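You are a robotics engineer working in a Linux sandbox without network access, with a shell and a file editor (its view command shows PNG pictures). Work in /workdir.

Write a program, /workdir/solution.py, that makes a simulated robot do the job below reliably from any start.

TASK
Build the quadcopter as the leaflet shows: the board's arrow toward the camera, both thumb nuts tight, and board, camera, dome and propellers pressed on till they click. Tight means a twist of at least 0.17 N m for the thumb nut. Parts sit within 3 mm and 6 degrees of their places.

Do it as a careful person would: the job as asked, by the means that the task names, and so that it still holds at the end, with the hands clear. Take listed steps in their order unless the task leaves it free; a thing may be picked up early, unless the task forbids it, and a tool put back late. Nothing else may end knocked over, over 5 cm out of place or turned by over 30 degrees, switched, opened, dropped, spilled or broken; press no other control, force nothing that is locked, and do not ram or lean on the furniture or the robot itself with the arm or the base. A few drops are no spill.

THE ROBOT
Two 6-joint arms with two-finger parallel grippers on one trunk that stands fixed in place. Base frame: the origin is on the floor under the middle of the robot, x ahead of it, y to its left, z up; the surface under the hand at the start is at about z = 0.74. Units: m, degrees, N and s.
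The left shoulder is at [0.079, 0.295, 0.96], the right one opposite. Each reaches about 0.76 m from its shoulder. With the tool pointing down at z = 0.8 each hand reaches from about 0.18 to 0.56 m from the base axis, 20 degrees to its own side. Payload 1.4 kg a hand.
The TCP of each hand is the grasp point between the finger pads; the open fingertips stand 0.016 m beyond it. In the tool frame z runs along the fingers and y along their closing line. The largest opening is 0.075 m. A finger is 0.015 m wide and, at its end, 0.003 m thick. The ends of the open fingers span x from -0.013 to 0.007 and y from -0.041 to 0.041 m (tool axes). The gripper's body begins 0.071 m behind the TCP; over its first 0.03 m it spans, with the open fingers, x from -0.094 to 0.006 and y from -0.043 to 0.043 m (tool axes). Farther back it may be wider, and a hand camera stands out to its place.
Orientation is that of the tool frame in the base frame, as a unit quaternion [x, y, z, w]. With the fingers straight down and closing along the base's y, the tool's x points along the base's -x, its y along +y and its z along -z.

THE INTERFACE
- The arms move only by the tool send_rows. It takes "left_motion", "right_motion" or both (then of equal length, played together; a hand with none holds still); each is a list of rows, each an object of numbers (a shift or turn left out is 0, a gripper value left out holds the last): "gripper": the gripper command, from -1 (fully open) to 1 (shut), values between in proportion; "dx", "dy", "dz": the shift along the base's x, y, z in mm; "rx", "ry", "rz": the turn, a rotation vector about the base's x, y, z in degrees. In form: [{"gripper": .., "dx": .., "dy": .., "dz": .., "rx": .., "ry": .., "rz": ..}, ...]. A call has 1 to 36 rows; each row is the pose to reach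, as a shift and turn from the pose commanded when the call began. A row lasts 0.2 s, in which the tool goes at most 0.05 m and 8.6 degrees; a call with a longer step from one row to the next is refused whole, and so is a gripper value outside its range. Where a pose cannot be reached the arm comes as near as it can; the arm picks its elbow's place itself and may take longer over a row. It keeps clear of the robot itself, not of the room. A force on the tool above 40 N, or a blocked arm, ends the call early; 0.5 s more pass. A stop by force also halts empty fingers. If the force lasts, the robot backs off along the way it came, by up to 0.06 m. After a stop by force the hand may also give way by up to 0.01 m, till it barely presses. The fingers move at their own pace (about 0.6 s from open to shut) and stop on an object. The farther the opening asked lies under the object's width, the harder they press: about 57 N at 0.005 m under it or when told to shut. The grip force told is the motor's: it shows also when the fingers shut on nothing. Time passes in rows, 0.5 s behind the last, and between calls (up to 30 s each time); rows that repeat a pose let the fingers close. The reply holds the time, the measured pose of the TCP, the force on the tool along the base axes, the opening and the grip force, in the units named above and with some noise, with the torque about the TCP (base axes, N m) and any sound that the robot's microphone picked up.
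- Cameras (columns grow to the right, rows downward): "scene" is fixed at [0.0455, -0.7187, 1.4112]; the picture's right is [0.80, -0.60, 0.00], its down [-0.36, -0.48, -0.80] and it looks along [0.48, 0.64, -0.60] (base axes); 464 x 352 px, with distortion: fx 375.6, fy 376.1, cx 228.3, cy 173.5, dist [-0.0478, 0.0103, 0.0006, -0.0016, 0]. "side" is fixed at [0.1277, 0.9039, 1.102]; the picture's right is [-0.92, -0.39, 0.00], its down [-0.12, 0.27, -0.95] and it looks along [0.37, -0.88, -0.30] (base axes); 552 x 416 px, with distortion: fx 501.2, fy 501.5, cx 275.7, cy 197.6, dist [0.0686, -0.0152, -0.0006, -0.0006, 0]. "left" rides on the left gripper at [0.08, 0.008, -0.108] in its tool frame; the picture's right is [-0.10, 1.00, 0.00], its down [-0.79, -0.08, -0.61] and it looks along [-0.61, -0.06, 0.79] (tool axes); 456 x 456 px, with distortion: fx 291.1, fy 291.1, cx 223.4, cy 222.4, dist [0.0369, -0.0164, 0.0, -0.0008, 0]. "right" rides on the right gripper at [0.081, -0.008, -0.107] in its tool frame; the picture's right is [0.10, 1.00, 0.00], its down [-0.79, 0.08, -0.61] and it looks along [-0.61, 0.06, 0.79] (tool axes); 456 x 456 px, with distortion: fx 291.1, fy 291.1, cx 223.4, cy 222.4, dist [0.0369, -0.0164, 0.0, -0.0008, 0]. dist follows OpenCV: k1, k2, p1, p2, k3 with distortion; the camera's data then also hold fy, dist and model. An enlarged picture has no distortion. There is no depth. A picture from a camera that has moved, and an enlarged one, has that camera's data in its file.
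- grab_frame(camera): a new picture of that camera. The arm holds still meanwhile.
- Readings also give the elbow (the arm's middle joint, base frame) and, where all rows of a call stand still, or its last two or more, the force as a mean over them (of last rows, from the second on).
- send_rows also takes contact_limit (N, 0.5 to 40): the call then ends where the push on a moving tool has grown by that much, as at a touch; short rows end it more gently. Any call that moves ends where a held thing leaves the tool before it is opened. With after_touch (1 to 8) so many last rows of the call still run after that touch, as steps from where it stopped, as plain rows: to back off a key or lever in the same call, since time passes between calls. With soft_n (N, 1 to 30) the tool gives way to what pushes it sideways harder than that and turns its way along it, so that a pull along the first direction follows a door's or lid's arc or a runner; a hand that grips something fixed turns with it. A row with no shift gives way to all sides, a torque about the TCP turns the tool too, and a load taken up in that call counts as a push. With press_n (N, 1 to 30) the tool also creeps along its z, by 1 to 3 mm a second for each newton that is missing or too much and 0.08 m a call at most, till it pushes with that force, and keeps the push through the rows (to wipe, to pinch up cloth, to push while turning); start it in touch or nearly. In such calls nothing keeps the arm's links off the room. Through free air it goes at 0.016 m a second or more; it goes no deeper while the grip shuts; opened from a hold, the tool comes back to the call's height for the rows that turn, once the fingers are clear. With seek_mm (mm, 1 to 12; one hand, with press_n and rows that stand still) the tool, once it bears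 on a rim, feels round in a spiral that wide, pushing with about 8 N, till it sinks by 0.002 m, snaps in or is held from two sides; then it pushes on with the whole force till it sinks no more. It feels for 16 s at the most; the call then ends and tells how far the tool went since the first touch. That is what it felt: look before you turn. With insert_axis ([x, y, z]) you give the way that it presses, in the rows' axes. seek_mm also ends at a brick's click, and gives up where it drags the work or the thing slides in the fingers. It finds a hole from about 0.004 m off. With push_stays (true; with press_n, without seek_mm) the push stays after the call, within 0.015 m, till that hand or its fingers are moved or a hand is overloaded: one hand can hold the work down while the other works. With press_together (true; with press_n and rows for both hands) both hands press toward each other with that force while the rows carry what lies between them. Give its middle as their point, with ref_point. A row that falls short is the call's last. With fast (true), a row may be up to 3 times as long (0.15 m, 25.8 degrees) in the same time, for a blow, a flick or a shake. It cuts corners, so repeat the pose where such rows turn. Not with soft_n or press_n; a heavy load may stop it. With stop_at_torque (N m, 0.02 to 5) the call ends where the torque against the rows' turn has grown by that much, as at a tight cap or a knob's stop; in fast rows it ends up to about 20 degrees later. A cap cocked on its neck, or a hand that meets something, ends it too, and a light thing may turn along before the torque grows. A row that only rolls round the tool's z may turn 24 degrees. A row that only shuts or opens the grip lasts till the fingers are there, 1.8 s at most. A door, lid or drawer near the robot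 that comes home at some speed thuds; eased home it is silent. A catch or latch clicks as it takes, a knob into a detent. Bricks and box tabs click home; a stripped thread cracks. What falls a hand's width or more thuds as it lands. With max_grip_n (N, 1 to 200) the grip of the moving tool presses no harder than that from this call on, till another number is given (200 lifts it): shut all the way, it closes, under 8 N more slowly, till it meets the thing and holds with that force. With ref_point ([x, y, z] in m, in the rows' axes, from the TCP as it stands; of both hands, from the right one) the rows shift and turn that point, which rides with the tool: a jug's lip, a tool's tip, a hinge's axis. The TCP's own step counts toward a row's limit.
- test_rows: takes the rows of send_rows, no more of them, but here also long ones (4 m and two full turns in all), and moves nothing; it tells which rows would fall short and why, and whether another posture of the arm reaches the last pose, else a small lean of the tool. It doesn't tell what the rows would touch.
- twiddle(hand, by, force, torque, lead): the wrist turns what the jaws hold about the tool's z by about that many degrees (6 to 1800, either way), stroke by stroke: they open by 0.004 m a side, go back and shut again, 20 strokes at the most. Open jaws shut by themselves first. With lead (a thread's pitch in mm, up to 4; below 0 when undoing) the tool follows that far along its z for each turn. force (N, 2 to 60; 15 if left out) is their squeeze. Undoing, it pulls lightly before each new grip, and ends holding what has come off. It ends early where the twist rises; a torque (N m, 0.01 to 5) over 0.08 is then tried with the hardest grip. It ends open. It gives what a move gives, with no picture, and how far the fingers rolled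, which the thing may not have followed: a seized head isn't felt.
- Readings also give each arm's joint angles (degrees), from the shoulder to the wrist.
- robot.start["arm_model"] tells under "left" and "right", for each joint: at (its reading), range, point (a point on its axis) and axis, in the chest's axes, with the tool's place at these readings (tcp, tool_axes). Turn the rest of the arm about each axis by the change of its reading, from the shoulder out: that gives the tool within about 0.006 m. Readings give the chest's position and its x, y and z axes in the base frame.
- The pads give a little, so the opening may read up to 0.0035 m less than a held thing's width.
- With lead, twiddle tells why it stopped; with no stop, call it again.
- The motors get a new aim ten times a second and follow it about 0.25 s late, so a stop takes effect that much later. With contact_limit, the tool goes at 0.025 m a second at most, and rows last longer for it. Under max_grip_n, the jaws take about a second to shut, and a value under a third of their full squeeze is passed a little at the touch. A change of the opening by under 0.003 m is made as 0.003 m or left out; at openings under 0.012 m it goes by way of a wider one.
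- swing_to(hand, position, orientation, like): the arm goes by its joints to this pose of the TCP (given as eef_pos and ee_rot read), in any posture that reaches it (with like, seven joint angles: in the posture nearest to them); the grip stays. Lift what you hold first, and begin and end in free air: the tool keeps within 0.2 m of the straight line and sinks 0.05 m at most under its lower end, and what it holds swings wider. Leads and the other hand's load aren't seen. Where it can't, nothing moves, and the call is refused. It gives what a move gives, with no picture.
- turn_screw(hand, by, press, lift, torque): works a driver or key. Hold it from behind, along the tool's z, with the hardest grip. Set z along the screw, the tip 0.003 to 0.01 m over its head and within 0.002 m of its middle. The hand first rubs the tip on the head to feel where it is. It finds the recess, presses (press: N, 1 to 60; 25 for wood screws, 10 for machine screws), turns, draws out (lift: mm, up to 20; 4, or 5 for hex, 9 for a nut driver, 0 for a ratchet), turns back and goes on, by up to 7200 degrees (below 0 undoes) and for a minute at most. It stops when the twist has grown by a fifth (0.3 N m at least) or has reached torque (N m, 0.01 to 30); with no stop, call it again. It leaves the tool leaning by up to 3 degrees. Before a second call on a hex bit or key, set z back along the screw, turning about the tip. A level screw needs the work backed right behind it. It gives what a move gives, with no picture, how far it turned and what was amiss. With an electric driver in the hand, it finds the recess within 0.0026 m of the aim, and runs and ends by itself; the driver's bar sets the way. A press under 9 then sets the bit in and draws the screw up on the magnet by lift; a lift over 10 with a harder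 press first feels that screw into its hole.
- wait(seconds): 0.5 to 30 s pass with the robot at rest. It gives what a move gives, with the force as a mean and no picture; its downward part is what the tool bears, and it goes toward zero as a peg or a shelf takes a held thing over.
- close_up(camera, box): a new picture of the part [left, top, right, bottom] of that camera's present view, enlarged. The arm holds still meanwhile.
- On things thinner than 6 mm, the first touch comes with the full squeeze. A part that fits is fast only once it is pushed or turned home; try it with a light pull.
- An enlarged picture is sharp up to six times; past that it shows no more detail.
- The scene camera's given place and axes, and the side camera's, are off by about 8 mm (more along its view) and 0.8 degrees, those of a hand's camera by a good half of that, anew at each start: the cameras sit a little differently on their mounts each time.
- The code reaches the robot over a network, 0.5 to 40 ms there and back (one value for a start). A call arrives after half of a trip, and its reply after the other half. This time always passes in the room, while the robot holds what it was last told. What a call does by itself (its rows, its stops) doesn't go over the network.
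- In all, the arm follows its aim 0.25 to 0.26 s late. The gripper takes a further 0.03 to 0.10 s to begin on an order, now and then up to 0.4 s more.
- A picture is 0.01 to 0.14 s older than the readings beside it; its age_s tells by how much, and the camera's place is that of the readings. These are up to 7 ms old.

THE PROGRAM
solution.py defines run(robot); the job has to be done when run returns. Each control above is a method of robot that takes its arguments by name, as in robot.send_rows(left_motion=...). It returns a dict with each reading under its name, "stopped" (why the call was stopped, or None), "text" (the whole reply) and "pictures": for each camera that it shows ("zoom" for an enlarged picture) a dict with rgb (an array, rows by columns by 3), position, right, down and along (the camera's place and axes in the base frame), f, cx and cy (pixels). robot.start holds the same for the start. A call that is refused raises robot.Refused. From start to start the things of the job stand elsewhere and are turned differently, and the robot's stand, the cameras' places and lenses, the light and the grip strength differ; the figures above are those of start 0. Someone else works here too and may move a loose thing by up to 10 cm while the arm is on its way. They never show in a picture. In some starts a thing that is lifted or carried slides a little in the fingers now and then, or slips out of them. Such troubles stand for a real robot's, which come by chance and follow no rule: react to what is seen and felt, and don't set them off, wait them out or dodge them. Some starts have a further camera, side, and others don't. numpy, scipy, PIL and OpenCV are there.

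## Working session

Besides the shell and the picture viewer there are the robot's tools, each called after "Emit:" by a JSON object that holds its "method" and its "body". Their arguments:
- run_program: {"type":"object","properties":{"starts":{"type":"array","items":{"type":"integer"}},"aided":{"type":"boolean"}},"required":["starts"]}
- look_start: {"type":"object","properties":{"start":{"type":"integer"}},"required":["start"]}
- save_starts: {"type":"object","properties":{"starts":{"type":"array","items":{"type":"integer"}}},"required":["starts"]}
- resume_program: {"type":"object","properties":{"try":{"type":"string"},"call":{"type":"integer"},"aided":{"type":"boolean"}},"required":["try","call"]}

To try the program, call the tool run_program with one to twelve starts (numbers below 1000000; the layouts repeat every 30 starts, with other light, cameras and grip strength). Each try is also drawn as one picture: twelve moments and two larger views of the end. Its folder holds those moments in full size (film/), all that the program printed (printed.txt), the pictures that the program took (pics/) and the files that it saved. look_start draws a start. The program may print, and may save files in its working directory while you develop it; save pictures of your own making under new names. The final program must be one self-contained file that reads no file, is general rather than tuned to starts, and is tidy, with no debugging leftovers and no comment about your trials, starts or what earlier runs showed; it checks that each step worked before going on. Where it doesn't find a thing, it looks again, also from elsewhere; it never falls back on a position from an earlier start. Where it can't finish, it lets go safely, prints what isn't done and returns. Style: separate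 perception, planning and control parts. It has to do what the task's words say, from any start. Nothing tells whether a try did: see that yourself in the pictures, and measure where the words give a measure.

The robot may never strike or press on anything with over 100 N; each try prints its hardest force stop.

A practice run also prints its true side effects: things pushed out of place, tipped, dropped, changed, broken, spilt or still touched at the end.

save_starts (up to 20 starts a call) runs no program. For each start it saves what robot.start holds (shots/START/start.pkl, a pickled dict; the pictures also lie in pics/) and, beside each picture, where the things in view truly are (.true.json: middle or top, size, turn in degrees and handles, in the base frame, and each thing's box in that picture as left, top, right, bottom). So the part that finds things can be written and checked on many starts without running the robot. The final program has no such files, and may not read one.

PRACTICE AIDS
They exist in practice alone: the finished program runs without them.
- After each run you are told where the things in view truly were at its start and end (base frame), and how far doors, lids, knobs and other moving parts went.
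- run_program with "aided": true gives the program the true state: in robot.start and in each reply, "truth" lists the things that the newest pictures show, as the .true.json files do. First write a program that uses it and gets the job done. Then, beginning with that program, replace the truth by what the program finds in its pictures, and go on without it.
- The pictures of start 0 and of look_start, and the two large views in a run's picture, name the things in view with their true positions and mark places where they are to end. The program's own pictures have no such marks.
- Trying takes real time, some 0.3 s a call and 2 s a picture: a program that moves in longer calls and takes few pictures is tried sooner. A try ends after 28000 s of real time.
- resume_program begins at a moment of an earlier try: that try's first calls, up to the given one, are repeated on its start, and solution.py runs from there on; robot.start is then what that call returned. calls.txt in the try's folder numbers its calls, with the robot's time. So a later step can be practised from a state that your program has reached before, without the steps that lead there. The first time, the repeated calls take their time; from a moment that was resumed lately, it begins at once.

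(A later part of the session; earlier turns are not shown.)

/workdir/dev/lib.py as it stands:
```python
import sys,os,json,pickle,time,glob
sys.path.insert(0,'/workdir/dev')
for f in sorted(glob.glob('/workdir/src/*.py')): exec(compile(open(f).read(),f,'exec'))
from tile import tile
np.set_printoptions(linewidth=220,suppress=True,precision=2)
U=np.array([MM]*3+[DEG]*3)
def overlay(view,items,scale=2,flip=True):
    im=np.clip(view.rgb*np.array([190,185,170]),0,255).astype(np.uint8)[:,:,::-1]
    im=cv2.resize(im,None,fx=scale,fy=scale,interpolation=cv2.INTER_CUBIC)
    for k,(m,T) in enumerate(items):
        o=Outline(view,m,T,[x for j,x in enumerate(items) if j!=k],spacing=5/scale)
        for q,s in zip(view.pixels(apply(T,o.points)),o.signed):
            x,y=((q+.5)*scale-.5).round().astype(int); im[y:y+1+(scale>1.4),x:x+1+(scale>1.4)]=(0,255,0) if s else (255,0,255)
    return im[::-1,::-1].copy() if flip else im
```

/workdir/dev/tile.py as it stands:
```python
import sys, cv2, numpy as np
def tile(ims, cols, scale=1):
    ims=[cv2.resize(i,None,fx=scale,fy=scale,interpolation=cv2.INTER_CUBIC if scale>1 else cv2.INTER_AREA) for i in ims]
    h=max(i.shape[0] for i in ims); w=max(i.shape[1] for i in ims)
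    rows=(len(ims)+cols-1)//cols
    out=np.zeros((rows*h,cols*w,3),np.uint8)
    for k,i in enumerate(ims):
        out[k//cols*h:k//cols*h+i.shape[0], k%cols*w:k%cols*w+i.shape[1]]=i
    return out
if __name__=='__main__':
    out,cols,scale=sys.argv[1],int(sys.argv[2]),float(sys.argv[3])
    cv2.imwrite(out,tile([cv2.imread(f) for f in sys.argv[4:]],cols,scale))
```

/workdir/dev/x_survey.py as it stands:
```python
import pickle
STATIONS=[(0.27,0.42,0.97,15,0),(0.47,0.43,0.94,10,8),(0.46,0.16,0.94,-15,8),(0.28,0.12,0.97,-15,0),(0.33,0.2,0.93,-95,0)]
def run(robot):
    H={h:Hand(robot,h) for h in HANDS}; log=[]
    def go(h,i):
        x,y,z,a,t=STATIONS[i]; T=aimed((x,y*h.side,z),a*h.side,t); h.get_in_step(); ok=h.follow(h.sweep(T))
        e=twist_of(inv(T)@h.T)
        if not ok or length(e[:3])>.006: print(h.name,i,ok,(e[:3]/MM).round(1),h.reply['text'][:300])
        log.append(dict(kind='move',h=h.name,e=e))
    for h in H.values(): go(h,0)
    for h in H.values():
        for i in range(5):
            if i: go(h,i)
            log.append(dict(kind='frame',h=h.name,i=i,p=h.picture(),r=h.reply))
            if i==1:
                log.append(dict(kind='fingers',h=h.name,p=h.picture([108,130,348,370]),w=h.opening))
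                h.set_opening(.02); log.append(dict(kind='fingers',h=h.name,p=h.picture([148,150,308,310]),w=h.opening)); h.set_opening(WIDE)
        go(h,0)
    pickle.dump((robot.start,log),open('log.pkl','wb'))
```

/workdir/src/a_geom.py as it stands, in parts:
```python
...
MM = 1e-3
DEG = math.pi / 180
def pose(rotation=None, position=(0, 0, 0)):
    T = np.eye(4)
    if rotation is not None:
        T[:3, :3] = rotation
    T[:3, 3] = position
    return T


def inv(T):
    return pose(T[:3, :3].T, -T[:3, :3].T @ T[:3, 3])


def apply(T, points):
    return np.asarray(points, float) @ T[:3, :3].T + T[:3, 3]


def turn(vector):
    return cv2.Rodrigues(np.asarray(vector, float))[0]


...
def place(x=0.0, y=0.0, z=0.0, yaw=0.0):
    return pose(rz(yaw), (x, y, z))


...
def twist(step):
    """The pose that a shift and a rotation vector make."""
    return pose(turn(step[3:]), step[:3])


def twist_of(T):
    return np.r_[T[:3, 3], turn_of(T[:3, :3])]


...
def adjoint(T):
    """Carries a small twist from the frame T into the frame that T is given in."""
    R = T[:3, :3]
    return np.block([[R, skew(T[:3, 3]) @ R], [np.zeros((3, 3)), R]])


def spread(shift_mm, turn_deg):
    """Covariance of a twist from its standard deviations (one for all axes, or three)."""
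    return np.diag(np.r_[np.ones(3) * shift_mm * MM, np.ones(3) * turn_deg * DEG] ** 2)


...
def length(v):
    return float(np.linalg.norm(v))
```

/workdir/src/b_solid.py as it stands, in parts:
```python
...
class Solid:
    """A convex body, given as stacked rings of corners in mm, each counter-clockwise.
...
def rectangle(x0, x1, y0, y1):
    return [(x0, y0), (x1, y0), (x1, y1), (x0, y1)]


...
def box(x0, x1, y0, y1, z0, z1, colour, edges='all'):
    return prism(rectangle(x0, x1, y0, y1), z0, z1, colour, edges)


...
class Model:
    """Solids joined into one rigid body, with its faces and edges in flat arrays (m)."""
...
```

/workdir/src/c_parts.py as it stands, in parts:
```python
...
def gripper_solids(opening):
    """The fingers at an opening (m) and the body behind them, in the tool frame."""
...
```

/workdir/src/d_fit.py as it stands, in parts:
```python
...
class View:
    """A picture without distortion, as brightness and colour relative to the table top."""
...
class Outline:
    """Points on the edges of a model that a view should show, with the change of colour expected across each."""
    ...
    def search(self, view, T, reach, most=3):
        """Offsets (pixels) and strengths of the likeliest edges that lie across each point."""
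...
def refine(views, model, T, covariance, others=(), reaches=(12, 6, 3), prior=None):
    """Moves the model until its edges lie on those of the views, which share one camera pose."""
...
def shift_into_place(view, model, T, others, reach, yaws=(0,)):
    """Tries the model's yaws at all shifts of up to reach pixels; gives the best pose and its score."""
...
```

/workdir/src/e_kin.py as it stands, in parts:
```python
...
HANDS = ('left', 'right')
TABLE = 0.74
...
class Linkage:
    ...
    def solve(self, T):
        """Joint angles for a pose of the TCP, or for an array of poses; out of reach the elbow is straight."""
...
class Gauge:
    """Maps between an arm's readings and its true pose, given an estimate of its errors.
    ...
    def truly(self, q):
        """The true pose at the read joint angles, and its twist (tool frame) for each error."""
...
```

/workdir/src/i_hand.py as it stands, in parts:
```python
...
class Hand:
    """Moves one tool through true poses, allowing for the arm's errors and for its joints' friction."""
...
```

View /workdir/v/a.png

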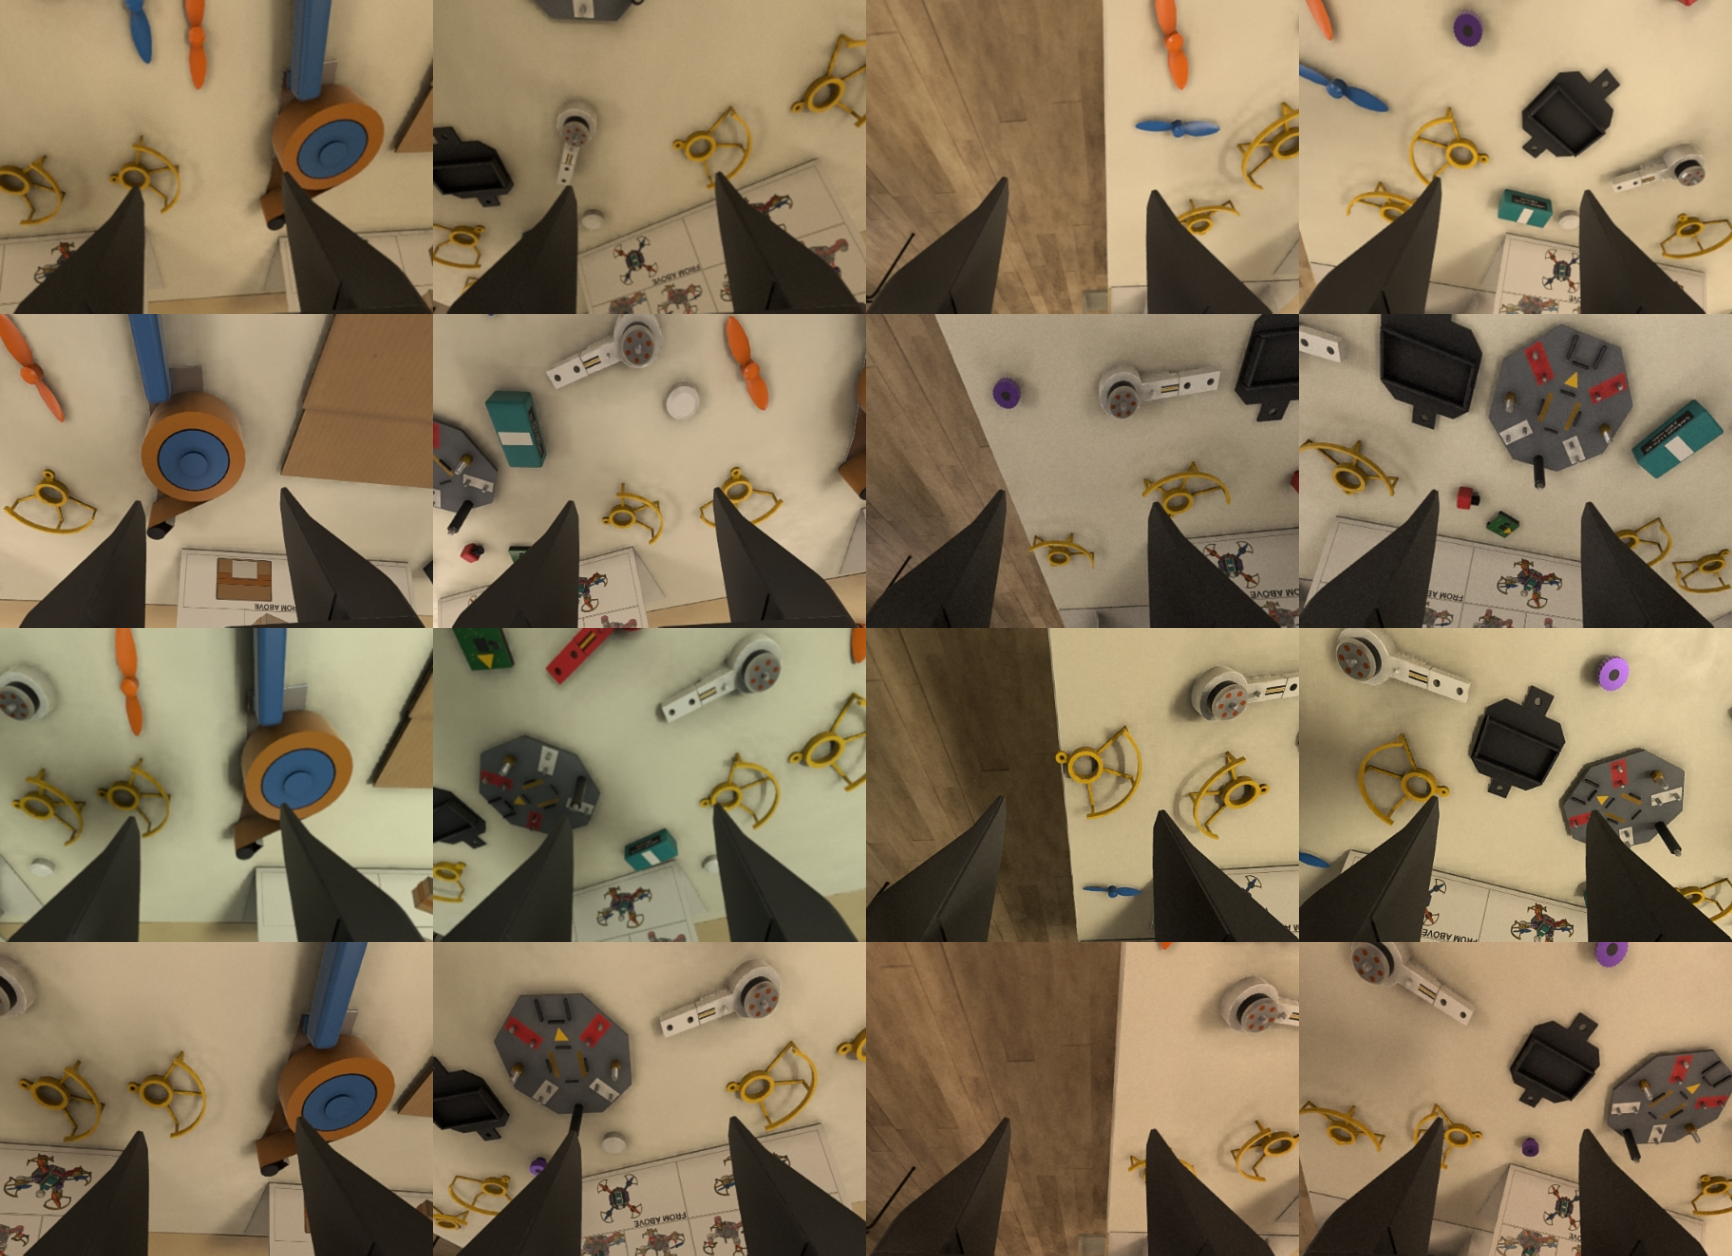

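View /workdir/v/b.png

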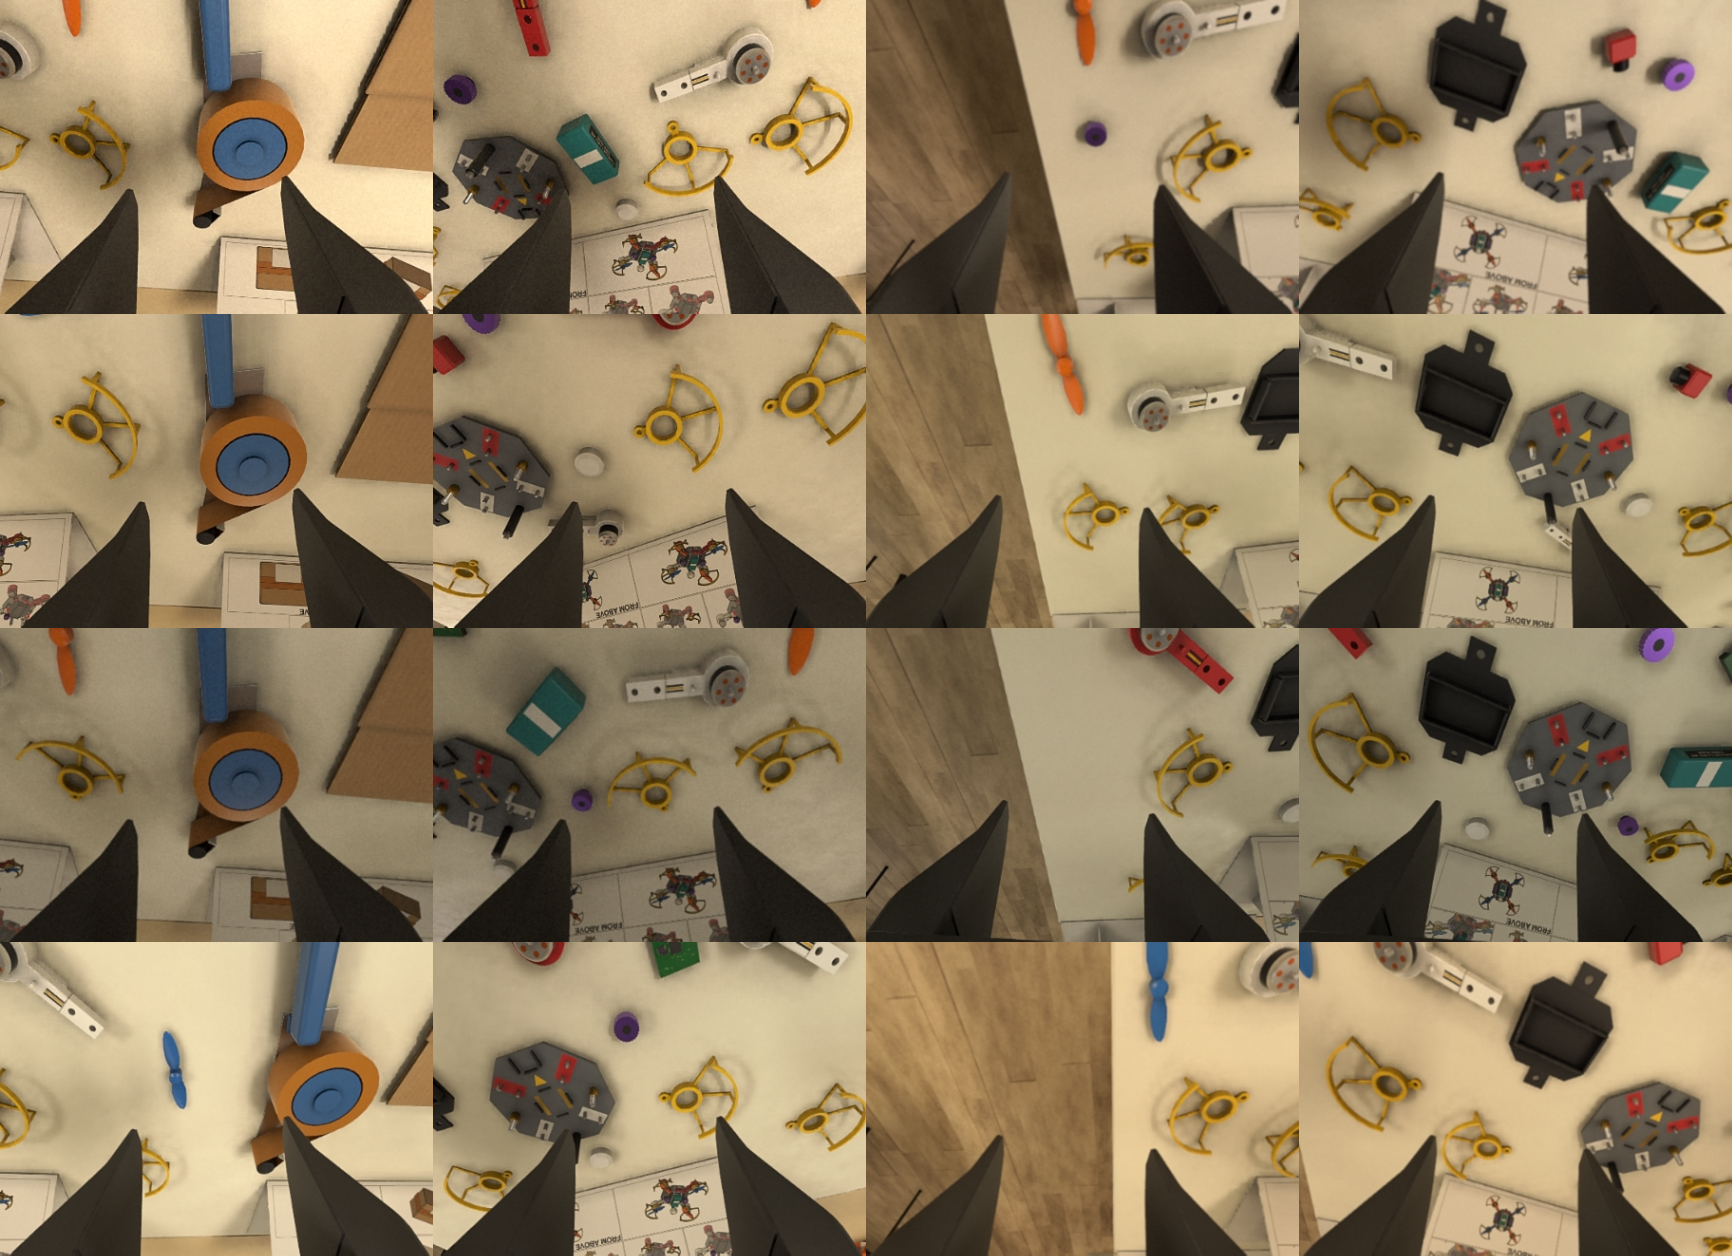

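```bash
cd /workdir
cat > src/f_belief.py <<'E'
# ======================================================================================
# Perception: what is believed about the parts and the arms
# ======================================================================================

SOLIDS = {'hub': hub_solids, 'camera': camera_solids, 'board': board_solids, 'arm': arm_solids, 'plate': plate_solids,
          'nut': nut_solids, 'guard': guard_solids, 'prop': prop_solids, 'battery': battery_solids, 'dome': dome_solids}
KIT = [('hub', 'grey', 1), ('plate', 'black', 1), ('battery', 'teal', 1), ('arm', 'red', 2), ('arm', 'white', 2),
       ('guard', 'yellow', 4), ('prop', 'blue', 2), ('prop', 'orange', 2), ('board', 'green', 1), ('camera', 'red', 1),
       ('nut', 'purple', 2), ('dome', 'white', 1)]
# The turn after which a part looks the same again; 0 for round ones.
PERIODS = {'plate': 180, 'battery': 180, 'prop': 180, 'nut': 0, 'dome': 0}


class Part:
    """A piece of the kit. It is 'unseen', 'loose' on the table, 'held' by a hand, or 'mounted' on another part."""

    def __init__(self, kind, colour):
        self.kind, self.colour, self.period = kind, colour, PERIODS.get(kind, 360)
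        self.model = Model(SOLIDS[kind](colour))
        self.state, self.parent, self.local = 'unseen', None, None

    def __str__(self):
        return f'{self.colour} {self.kind}'

    @property
    def T(self):
        return self.local if self.parent is None else self.parent.T @ self.local

    def rides_on(self, other):
        return self.parent is other or (isinstance(self.parent, Part) and self.parent.rides_on(other))


class Belief:
    """A Kalman filter over both arms' errors and over each part's shift and turn on what carries it."""

    def __init__(self, hands, parts):
        sizes = [len(Gauge.DOUBT)] * len(hands) + [3] * len(parts)
        ends = np.cumsum(sizes)
        self.span = {thing: np.arange(end - size, end) for thing, size, end in zip([*hands, *parts], sizes, ends)}
        self.P = np.diag(np.r_[np.tile(Gauge.DOUBT, len(hands)), np.zeros(3 * len(parts))] ** 2)
        self.last = {hand: hand.angles for hand in hands}

    def forget(self, part, shift_mm, turn_deg):
        """Drops what is known of a part's place, but for the given doubt."""
        self.P[self.span[part], :] = self.P[:, self.span[part]] = 0
        self.doubt(part, shift_mm, turn_deg)

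    def doubt(self, part, shift_mm, turn_deg):
        span = self.span[part]
        self.P[span, span] += np.array([shift_mm * MM, shift_mm * MM, turn_deg * DEG]) ** 2

    def note_move(self, hand):
        """Lets the passing part of an arm's error fade as its joints move."""
        travel = length(hand.angles - self.last[hand])
        if travel > 0.05:
            kept, play = 0.85 * math.exp(-travel / 20), self.span[hand][Gauge.PLAY]
            hand.gauge.error[Gauge.PLAY] *= kept
            self.P[play, :] *= kept
            self.P[:, play] *= kept
            self.P[play, play] += (1 - kept ** 2) * Gauge.DOUBT[Gauge.PLAY] ** 2
            self.P[self.span[hand], self.span[hand]] += (0.01 * Gauge.DOUBT) ** 2 * min(1.0, travel / 30)
            self.last[hand] = hand.angles

    def _slopes(self, hand, part):
        """A part's pose in a hand's camera, and its twist there for each entry of the state."""
        tool, arm = hand.gauge.truly(hand.angles)
        T, slopes, link = part.T, np.zeros((6, len(self.P))), part
        slopes[:, self.span[hand]] = -adjoint(inv(T) @ tool) @ arm
        while link is not None:
            slopes[:, self.span[link]] = adjoint(inv(T) @ link.T @ pose(link.local[:3, :3].T))[:, [0, 1, 5]]
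            link = link.parent
        return inv(tool @ hand.mount) @ T, slopes

    def expect(self, hand, part):
        """Where a hand's camera should see a part, and the covariance of that."""
        T, slopes = self._slopes(hand, part)
        return T, slopes @ self.P @ slopes.T + spread(0.3, 0.3)

    def _weigh(self, hand, part, fit):
        T, slopes = self._slopes(hand, part)
        covariance = np.linalg.inv(fit.information + np.linalg.inv(spread(100, 60)))
        miss = twist_of(inv(T) @ fit.T) + covariance @ fit.pull
        noise = 4 * covariance + spread(0.25, (0.4, 0.4, 0.3 if part.period else 180))
        return miss, slopes, slopes @ self.P @ slopes.T + noise

    def surprise(self, hand, part, fit):
        """The squared Mahalanobis distance of a fit from what was expected."""
        miss, _, total = self._weigh(hand, part, fit)
        return float(miss @ np.linalg.solve(total, miss))

    def update(self, hand, part, fit):
        miss, slopes, total = self._weigh(hand, part, fit)
        total = total * max(1.0, miss @ np.linalg.solve(total, miss) / 12)
        gain = np.linalg.solve(total, slopes @ self.P).T
        step, shrink = gain @ miss, gain @ slopes @ self.P
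        self.P -= (shrink + shrink.T) / 2
        for thing, span in self.span.items():
            if not isinstance(thing, Part):
                thing.gauge.error += step[span]
            elif thing.state in ('loose', 'mounted'):
                dx, dy, yaw = step[span]
                thing.local = pose(turn([0, 0, yaw]) @ thing.local[:3, :3], thing.local[:3, 3] + (dx, dy, 0))
E
cat > dev/rep.py <<'E'
from lib import *
RUNS={0:'011',**{s:'012' for s in (2,6,7,9,15,22,26,13)}}
ALLT=pickle.load(open('/workdir/dev/allt.pkl','rb'))
KN={'quadcopter hub':'hub','motor arm':'arm','rotor guard':'guard','top plate':'plate','flight battery':'battery','kit propeller':'prop','control board':'board'}
def truth(s):
    out=[]
    for t in ALLT[s%30]:
        k=KN[t['name']]; T=place(t['centre'][0],t['centre'][1],TABLE,t['yaw'])
        out.append((k,T@place({'arm':.0325,'guard':-.015}.get(k,0))))
    return out
class Rob:
    def __init__(s,start): s.start=start; s.next=None
    def grab_frame(s,camera): return {'pictures':{camera:s.next}}
def load(s):
    st,log=pickle.load(open(f'/workdir/runs/{RUNS[s]}_start{s}/log.pkl','rb'))
    return Rob(st),log
E
cd dev && export OMP_NUM_THREADS=1 OPENBLAS_NUM_THREADS=1 && cat > t4.py <<'E'
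from rep import *
print(ALLT[0][0])
ims=[]
for s in RUNS:
    rob,log=load(s)
    for hn in HANDS:
        h=Hand(rob,hn)
        ws=[]
        for e in log:
            if e['kind']=='frame' and e['h']==hn:
                px=e['p']['rgb'][:300:3,::3].reshape(-1,3).astype(float); b=px.sum(1)
                ws.append(np.median(px[b>np.percentile(b,75)],axis=0))
        white=np.median(ws,axis=0)
        out=[]
        for e in log:
            if e['kind']=='fingers' and e['h']==hn:
                v=View(e['p'],white); g=Model(gripper_solids(e['w'])); T0=inv(h.told_mount)
                t=time.time()
                T,sc=shift_into_place(v,g,T0,[],40)
                A=adjoint(h.told_mount); cov=A@spread(4,.5)@A.T
                f=refine([v],g,T,cov,[],(12,6,3),prior=T0)
                out.append(f"{twist_of(inv(h.told_mount)@inv(f.T))/U} sc {f.score:.2f} tip {apply(f.T,(0,0,.01))/MM}")
                if s in (0,2,26): ims.append(overlay(v,[(g,f.T)],0.7))
        print(s,hn,np.array(ws)[:,1].round(),white); print('    '+'\n    '.join(out))
cv2.imwrite('../v/a.png',tile(ims,4))
E
python3 t4.py
```

```text
{'name': 'quadcopter hub', 'centre': [0.515, 0.034, 0.773], 'size': [0.136, 0.136, 0.067], 'yaw': 179.0, 'tilt': 0, 'foot_top_z': [0.74, 0.807], 'box': [234, 193, 307, 243]}
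0 left [210. 208. 181. 191. 201.] [215. 201. 162.]
    [-6.47  4.85  4.56 -0.32  0.28 -0.15] sc 0.77 tip [  5.45 -12.88 137.43]
    [-4.37  4.57  9.99  0.03 -0.47 -0.36] sc 0.63 tip [  5.16 -11.75 132.01]
0 right [227. 203. 227. 252. 218.] [249. 227. 187.]
    [ 1.85  4.95 -4.85 -0.44 -0.21  0.24] sc 0.86 tip [ -0.96 -13.13 147.63]
    [ 2.41  5.77  0.24  0.17 -0.43  0.32] sc 0.66 tip [ -1.02 -12.37 142.69]
2 left [167. 163. 155. 154. 174.] [187. 163. 123.]
    [ 1.54 -1.3  -0.44 -0.62 -0.03  0.29] sc 0.72 tip [ -0.66  -8.27 142.16]
    [1.14 0.28 3.39 0.21 0.12 0.29] sc 0.70 tip [ -0.64  -7.8  138.44]
2 right [191. 191. 196. 195. 189.] [217. 191. 152.]
    [-0.14 -4.42 -0.   -0.44 -0.2   0.02] sc 0.88 tip [  0.59  -5.9  142.51]
    [-0.71 -3.69  5.83  0.14  0.03  0.06] sc 0.69 tip [  0.58  -5.19 136.73]
6 left [167. 170. 178. 171. 171.] [190. 171. 141.]
    [-0.25 -1.86 -5.12 -0.42 -0.03  0.34] sc 0.90 tip [ -0.75  -8.05 145.94]
    [-0.19 -0.59 -0.61  0.32 -0.1   0.22] sc 0.69 tip [ -0.64  -7.46 141.52]
6 right [174. 150. 165. 166. 164.] [181. 165. 138.]
    [-0.43 -3.1   4.05 -0.26 -0.36  0.35] sc 0.89 tip [  0.3   -6.36 138.5 ]
    [-1.77 -2.84  7.58  0.06  0.16  0.37] sc 0.70 tip [  0.39  -5.87 135.01]
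7 left [196. 190. 180. 191. 186.] [192. 190. 155.]
    [ 3.95 -2.15  1.92 -0.35 -0.36  0.11] sc 0.85 tip [ -2.35  -6.44 139.95]
    [ 2.61 -1.96  6.03 -0.07  0.12 -0.02] sc 0.71 tip [ -2.16  -5.95 135.85]
7 right [194. 178. 192. 194. 194.] [214. 194. 150.]
    [-3.52  0.58  0.99 -0.26  0.08 -0.24] sc 0.42 tip [  4.04 -10.23 141.35]
    [-1.03  0.46 12.99  0.51 -0.01  0.18] sc 0.70 tip [  1.69  -8.35 129.46]
9 left [174. 164. 168. 152. 155.] [185. 164. 130.]
    [-3.58 -3.62  4.59 -0.54  0.31  0.33] sc 0.51 tip [  2.63  -6.07 137.3 ]
    [-4.14 -3.38 14.18 -0.02  0.14  0.34] sc 0.58 tip [  3.62  -5.08 127.76]
9 right [165. 170. 167. 186. 187.] [203. 170. 131.]
    [-0.45 -2.45 -2.16 -0.54 -0.1   0.38] sc 0.86 tip [  0.94  -7.24 145.04]
    [-0.76 -1.44  4.32  0.22  0.04  0.36] sc 0.70 tip [  0.91  -6.37 138.64]
15 left [197. 218. 209. 207. 205.] [232. 207. 165.]
    [ 3.66 -2.71  4.5  -0.28 -0.09 -0.04] sc 0.89 tip [ -2.59  -5.84 137.13]
    [ 1.94 -2.12  9.09  0.26  0.56 -0.12] sc 0.71 tip [ -2.36  -5.15 132.58]
15 right [172. 183. 192. 199. 198.] [214. 192. 156.]
    [-2.28 -3.02  4.62 -0.71 -0.1   0.28] sc 0.67 tip [  3.08  -7.86 137.61]
    [-2.08 -2.27  7.61 -0.23 -0.17  0.32] sc 0.74 tip [  3.04  -7.44 134.68]
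22 left [165. 176. 176. 169. 163.] [190. 169. 132.]
    [-4.01 -1.53  4.74 -0.13  0.32 -0.07] sc 0.89 tip [  3.36  -6.51 137.51]
    [-3.47 -0.99  9.17  0.41  0.11 -0.07] sc 0.62 tip [  3.34  -5.8  133.12]
22 right [202. 188. 185. 192. 195.] [210. 192. 151.]
    [ 4.74 -6.07 -1.21 -0.5  -0.29 -0.09] sc 0.88 tip [ -3.13  -4.03 144.02]
    [ 3.45 -6.36  4.72 -0.36  0.14  0.03] sc 0.66 tip [ -2.93  -3.33 138.07]
26 left [129. 142. 142. 135. 123.] [149. 135. 109.]
    [ 2.19 -4.44  3.52 -0.3  -0.18 -0.02] sc 0.89 tip [ -2.9   -4.67 138.18]
    [ 0.29 -4.07  7.09  0.04  0.53 -0.1 ] sc 0.71 tip [ -2.68  -4.22 134.61]
26 right [160. 165. 150. 157. 163.] [172. 160. 129.]
    [ 0.66 -1.92 -2.48 -0.58 -0.21 -0.28] sc 0.88 tip [ -0.08  -8.48 145.26]
    [ 0.77 -1.13  3.85  0.07 -0.26 -0.22] sc 0.72 tip [ -0.11  -7.64 139.02]
13 left [236. 218. 198. 200. 220.] [236. 218. 176.]
    [ 2.09 -3.64  1.82 -0.74 -0.23 -0.1 ] sc 0.82 tip [ -1.11  -6.86 139.42]
    [ 1.25 -3.3   6.28 -0.39  0.06 -0.14] sc 0.69 tip [ -0.97  -6.31 134.99]
13 right [191. 201. 197. 197. 220.] [224. 197. 150.]
    [  1.84 -11.55   3.66   0.16  -0.48  -0.36] sc 0.87 tip [ -0.98   2.7  138.4 ]
    [ 0.51 -0.2  -0.21  0.09 -0.25 -0.28] sc 0.20 tip [ -0.12  -8.79 142.28]
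```

View /workdir/v/a.png

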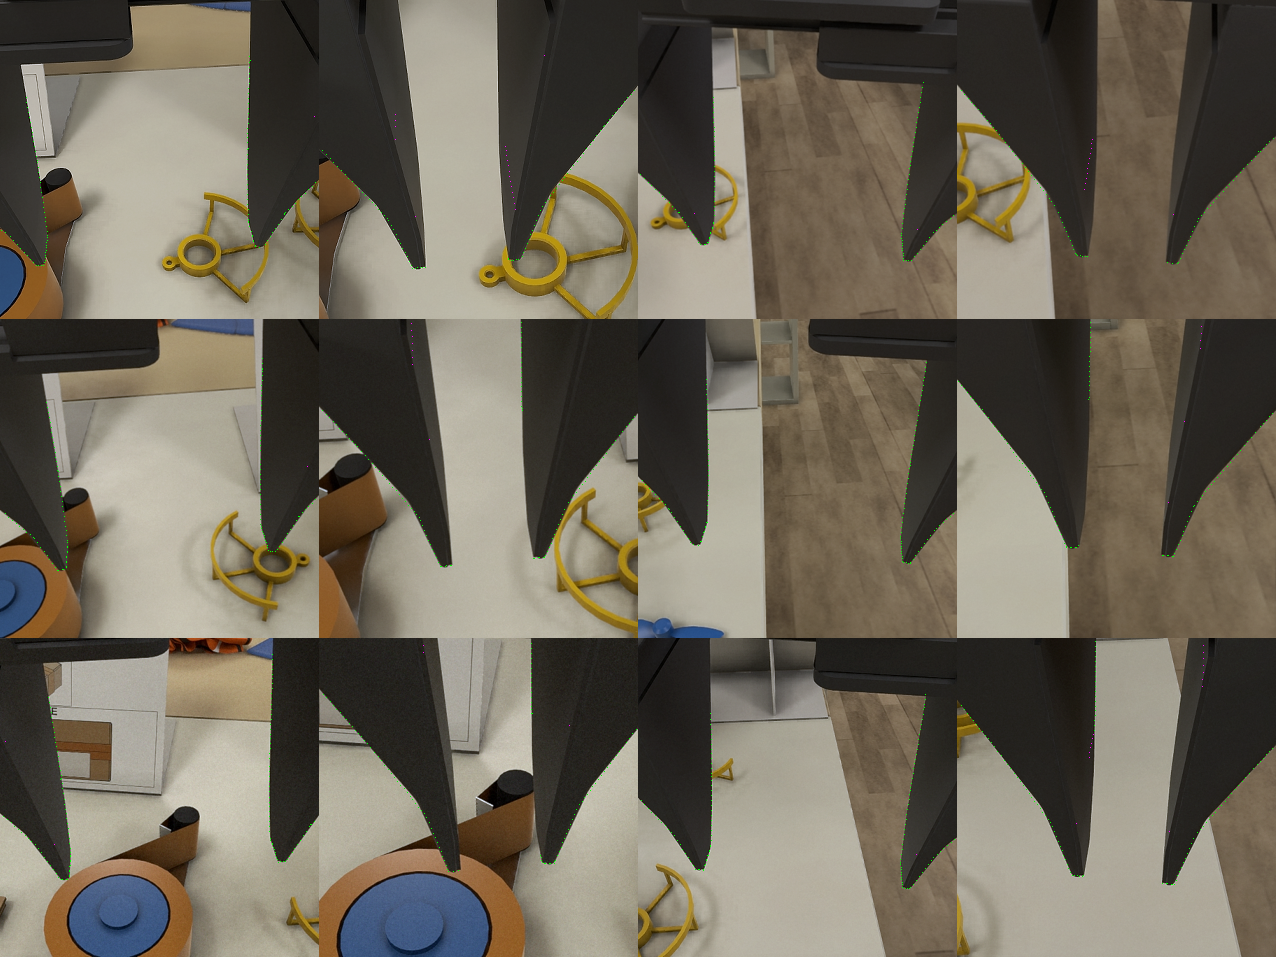

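```bash
cd /workdir/dev && export OMP_NUM_THREADS=1 OPENBLAS_NUM_THREADS=1 && cat > t5.py <<'E'
from rep import *
L0=np.array([(-54, 8.7, -86, 3.8, 22.4), (-45.1, 7.1, -61.7, 2.5, 21.1), (-28.9, 7.2, -42.4, 1.35, 14),
              (-5.9, 7.3, -22.8, 0, 5.3), (14.5, 7.2, -4.8, -0.45, 2.4), (16, 5.1, -3.3, 0.65, 1.6)])
def gm(L,opening):
    half,solids=opening/MM/2,[]
    for side in (1,-1):
        rings=[[(x,y,z) for x,y in rectangle(back,front,*sorted((side*(half+inner),side*(half+outer))))] for z,front,back,inner,outer in L]
        solids+=[Solid(rings[k:k+2],'gripper','outline') for k in range(len(rings)-1)]
        solids.append(box(-94, 7, *sorted((side * (half + 3), side * (half + 23))), -62, -54, 'gripper', 'none'))
    return Model(solids + [box(-40, 7, half - 35, half + 22, -64, -56, 'gripper', 'none'),box(-94, 7, -43, 43, -101, -63, 'gripper', 'none')])
cams=[]
for s in RUNS:
    rob,log=load(s)
    for hn in HANDS:
        h=Hand(rob,hn)
        fr=[e for e in log if e['kind']=='frame' and e['h']==hn]
        px=fr[2]['p']['rgb'][:300:3,::3].reshape(-1,3).astype(float); b=px.sum(1); white=np.median(px[b>np.percentile(b,75)],axis=0)
        vs=[(View(fr[i]['p'],white),fr[i]['r'][hn+'_width']) for i in (2,3)]+[(View(e['p'],white),e['w']) for e in log if e['kind']=='fingers' and e['h']==hn]
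        T0=inv(h.told_mount); A=adjoint(h.told_mount); cov=A@spread(4,.5)@A.T
        g=gm(L0,vs[0][1]); T,sc=shift_into_place(vs[0][0],g,T0,[],30)
        f=refine([v for v,w in vs[:2]],g,T,cov,[],(12,12,6,3),prior=T0)
        print(s,hn,[round(w/MM,1) for v,w in vs],twist_of(T0@inv(f.T))/U,round(f.score,2))
        cams.append([vs,T0,cov,f.T])
L=L0.copy(); sig=np.ones_like(L0)*1.5; sig[-1,0]=.05; sig[0,0]=.1; sig[:,2]=3
n=L.size
for it in range(7):
    H=np.zeros((n+6*len(cams),)*2); g=np.zeros(len(H)); H[:n,:n]=np.diag(1/sig.ravel()**2); g[:n]=(L0-L).ravel()/sig.ravel()**2
    res=[]
    base=gm(L,.05).corners; D=[]
    for k in range(n):
        L2=L.copy(); L2.ravel()[k]+=.01; D.append((gm(L2,.05).corners-base)/.01)
    D=np.array(D)
    for c,(vs,T0,cov,T) in enumerate(cams):
        idx=np.r_[np.arange(n),n+6*c+np.arange(6)]; K=np.linalg.inv(cov)
        H[np.ix_(idx[n:],idx[n:])]+=K; g[idx[n:]]-=K@twist_of(inv(T0)@T)
        for v,w in vs:
            m=gm(L,w); o=Outline(v,m,T,[],5); off,st=o.search(v,T,8 if it<3 else 4)
            J=o.slopes(v,T); ed=m.edges[o.edge]
            dp=D[:,ed[:,0]]*(1-o.share)+D[:,ed[:,1]]*o.share
            JJ=np.c_[np.einsum('knc,nc->nk',dp,J[:,:3]),J]
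            sg=(3 if it<2 else 1.2)*(v.f/400)**.5
            lk=st*np.exp(-.5*(off/sg/1.5)**2); b=lk/(lk.sum(1,keepdims=True)+.15)*o.signed[:,None]*.2/sg**2
            H[np.ix_(idx,idx)]+=(JJ*b.sum(1,keepdims=True)).T@JJ; g[idx]+=JJ.T@(b*off).sum(1)
            res.append(np.sqrt((b*off**2).sum()/b.sum())*140/v.f)
    d=np.linalg.solve(H,g); L+=d[:n].reshape(L.shape)
    for c in range(len(cams)): cams[c][3]=cams[c][3]@twist(d[n+6*c:n+6*c+6])
    print(it,np.array(res).reshape(-1,4).mean(0))
print(L); E=np.array([twist_of(c[1]@inv(c[3]))/U for c in cams]); print(E,E.mean(0),E.std(0))
pickle.dump([c[3] for c in cams],open('mounts.pkl','wb'))
E
python3 t5.py
```

```text
0 left [75.1, 75.1, 75.1, 19.7] [-4.46  5.66  4.39  0.04 -0.46 -0.15] 0.86
0 right [75.1, 75.1, 75.1, 20.0] [ 1.45  6.07 -4.73  0.   -0.01  0.26] 0.88
2 left [75.0, 75.0, 75.0, 20.2] [ 1.44  0.38 -0.57  0.04  0.03  0.31] 0.87
2 right [75.0, 75.0, 75.0, 20.4] [-1.18 -3.58  0.17 -0.08  0.23  0.06] 0.91
6 left [74.9, 74.9, 74.9, 20.3] [ 0.25 -0.63 -5.01  0.05 -0.2   0.3 ] 0.88
6 right [74.9, 74.9, 74.9, 20.3] [-2.14 -2.5   4.1   0.04  0.32  0.36] 0.88
7 left [74.9, 74.9, 74.9, 20.3] [ 3.68 -1.54  2.09 -0.07 -0.26  0.05] 0.84
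7 right [74.9, 74.9, 74.9, 19.9] [-1.49  0.28  9.31  0.12  0.25  0.13] 0.87
9 left [74.9, 74.9, 74.9, 19.8] [-4.11 -2.78  8.72 -0.06  0.14  0.37] 0.89
9 right [74.9, 74.9, 74.9, 19.8] [-1.16 -1.36 -2.24 -0.13  0.2   0.4 ] 0.92
15 left [74.9, 74.9, 74.9, 19.8] [ 3.03 -1.9   4.57  0.07  0.15 -0.08] 0.87
15 right [74.9, 74.9, 74.9, 20.2] [-2.81 -2.05  4.65 -0.22  0.14  0.26] 0.84
22 left [74.9, 74.9, 74.9, 20.3] [-3.11 -0.72  4.65  0.2  -0.01 -0.02] 0.89
22 right [74.9, 74.9, 74.9, 20.3] [ 3.25 -5.66 -1.17 -0.26  0.28 -0.08] 0.86
26 left [75.1, 75.1, 75.1, 19.7] [ 1.44 -3.74  3.56  0.03  0.11 -0.03] 0.9
26 right [75.1, 75.1, 75.1, 19.7] [ 0.41 -0.88 -2.37 -0.16 -0.07 -0.19] 0.88
13 left [74.9, 74.9, 74.9, 20.1] [ 1.81 -2.94  1.88 -0.45 -0.11 -0.13] 0.85
13 right [74.9, 74.9, 74.9, 19.8] [  0.13 -11.09   3.76   0.41   0.23  -0.32] 0.9
0 [0.56 0.61 0.35 0.43]
1 [0.55 0.6  0.33 0.29]
2 [0.24 0.25 0.19 0.23]
3 [0.22 0.22 0.15 0.19]
4 [0.21 0.22 0.15 0.17]
5 [0.21 0.22 0.14 0.16]
6 [0.21 0.22 0.14 0.16]
[[-54.02   8.94 -86.     3.8   22.47]
 [-44.47   6.94 -60.91   3.26  21.3 ]
 [-26.7    7.08 -42.85   1.94  13.45]
 [ -8.91   6.51 -24.55   0.23   7.01]
 [ 14.97   6.8   -5.36  -0.05   2.87]
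 [ 16.     5.1   -3.3    0.65   1.6 ]]
[[ -4.81   5.51   3.55  -0.11  -0.35  -0.19]
 [  2.15   6.16  -6.03  -0.09  -0.31   0.24]
 [  1.43   0.5   -1.67   0.02   0.03   0.31]
 [ -0.91  -3.46  -1.04  -0.12   0.07   0.04]
 [ -0.09  -0.48  -6.16   0.06  -0.09   0.24]
 [ -2.    -2.63   3.15  -0.06   0.23   0.34]
 [  3.54  -1.38   0.91  -0.08  -0.18   0.07]
 [ -1.91   0.38   8.46   0.1    0.35   0.05]
 [ -4.71  -2.82   7.82  -0.14   0.36   0.31]
 [ -0.93  -1.32  -3.26  -0.17   0.06   0.37]
 [  2.68  -1.67   3.43   0.11   0.31  -0.1 ]
 [ -2.78  -2.2    3.59  -0.4    0.07   0.22]
 [ -3.95  -0.8    3.8    0.13   0.29  -0.12]
 [  3.49  -5.86  -2.12  -0.42   0.16  -0.08]
 [  1.06  -3.68   2.43  -0.02   0.27  -0.07]
 [  0.54  -0.82  -3.37  -0.2   -0.17  -0.25]
 [  1.76  -2.85   0.81  -0.46  -0.09  -0.12]
 [  0.2  -11.04   2.63   0.36   0.15  -0.37]] [-0.29 -1.58  0.94 -0.08  0.06  0.05] [2.58 3.66 4.06 0.2  0.22 0.22]
```

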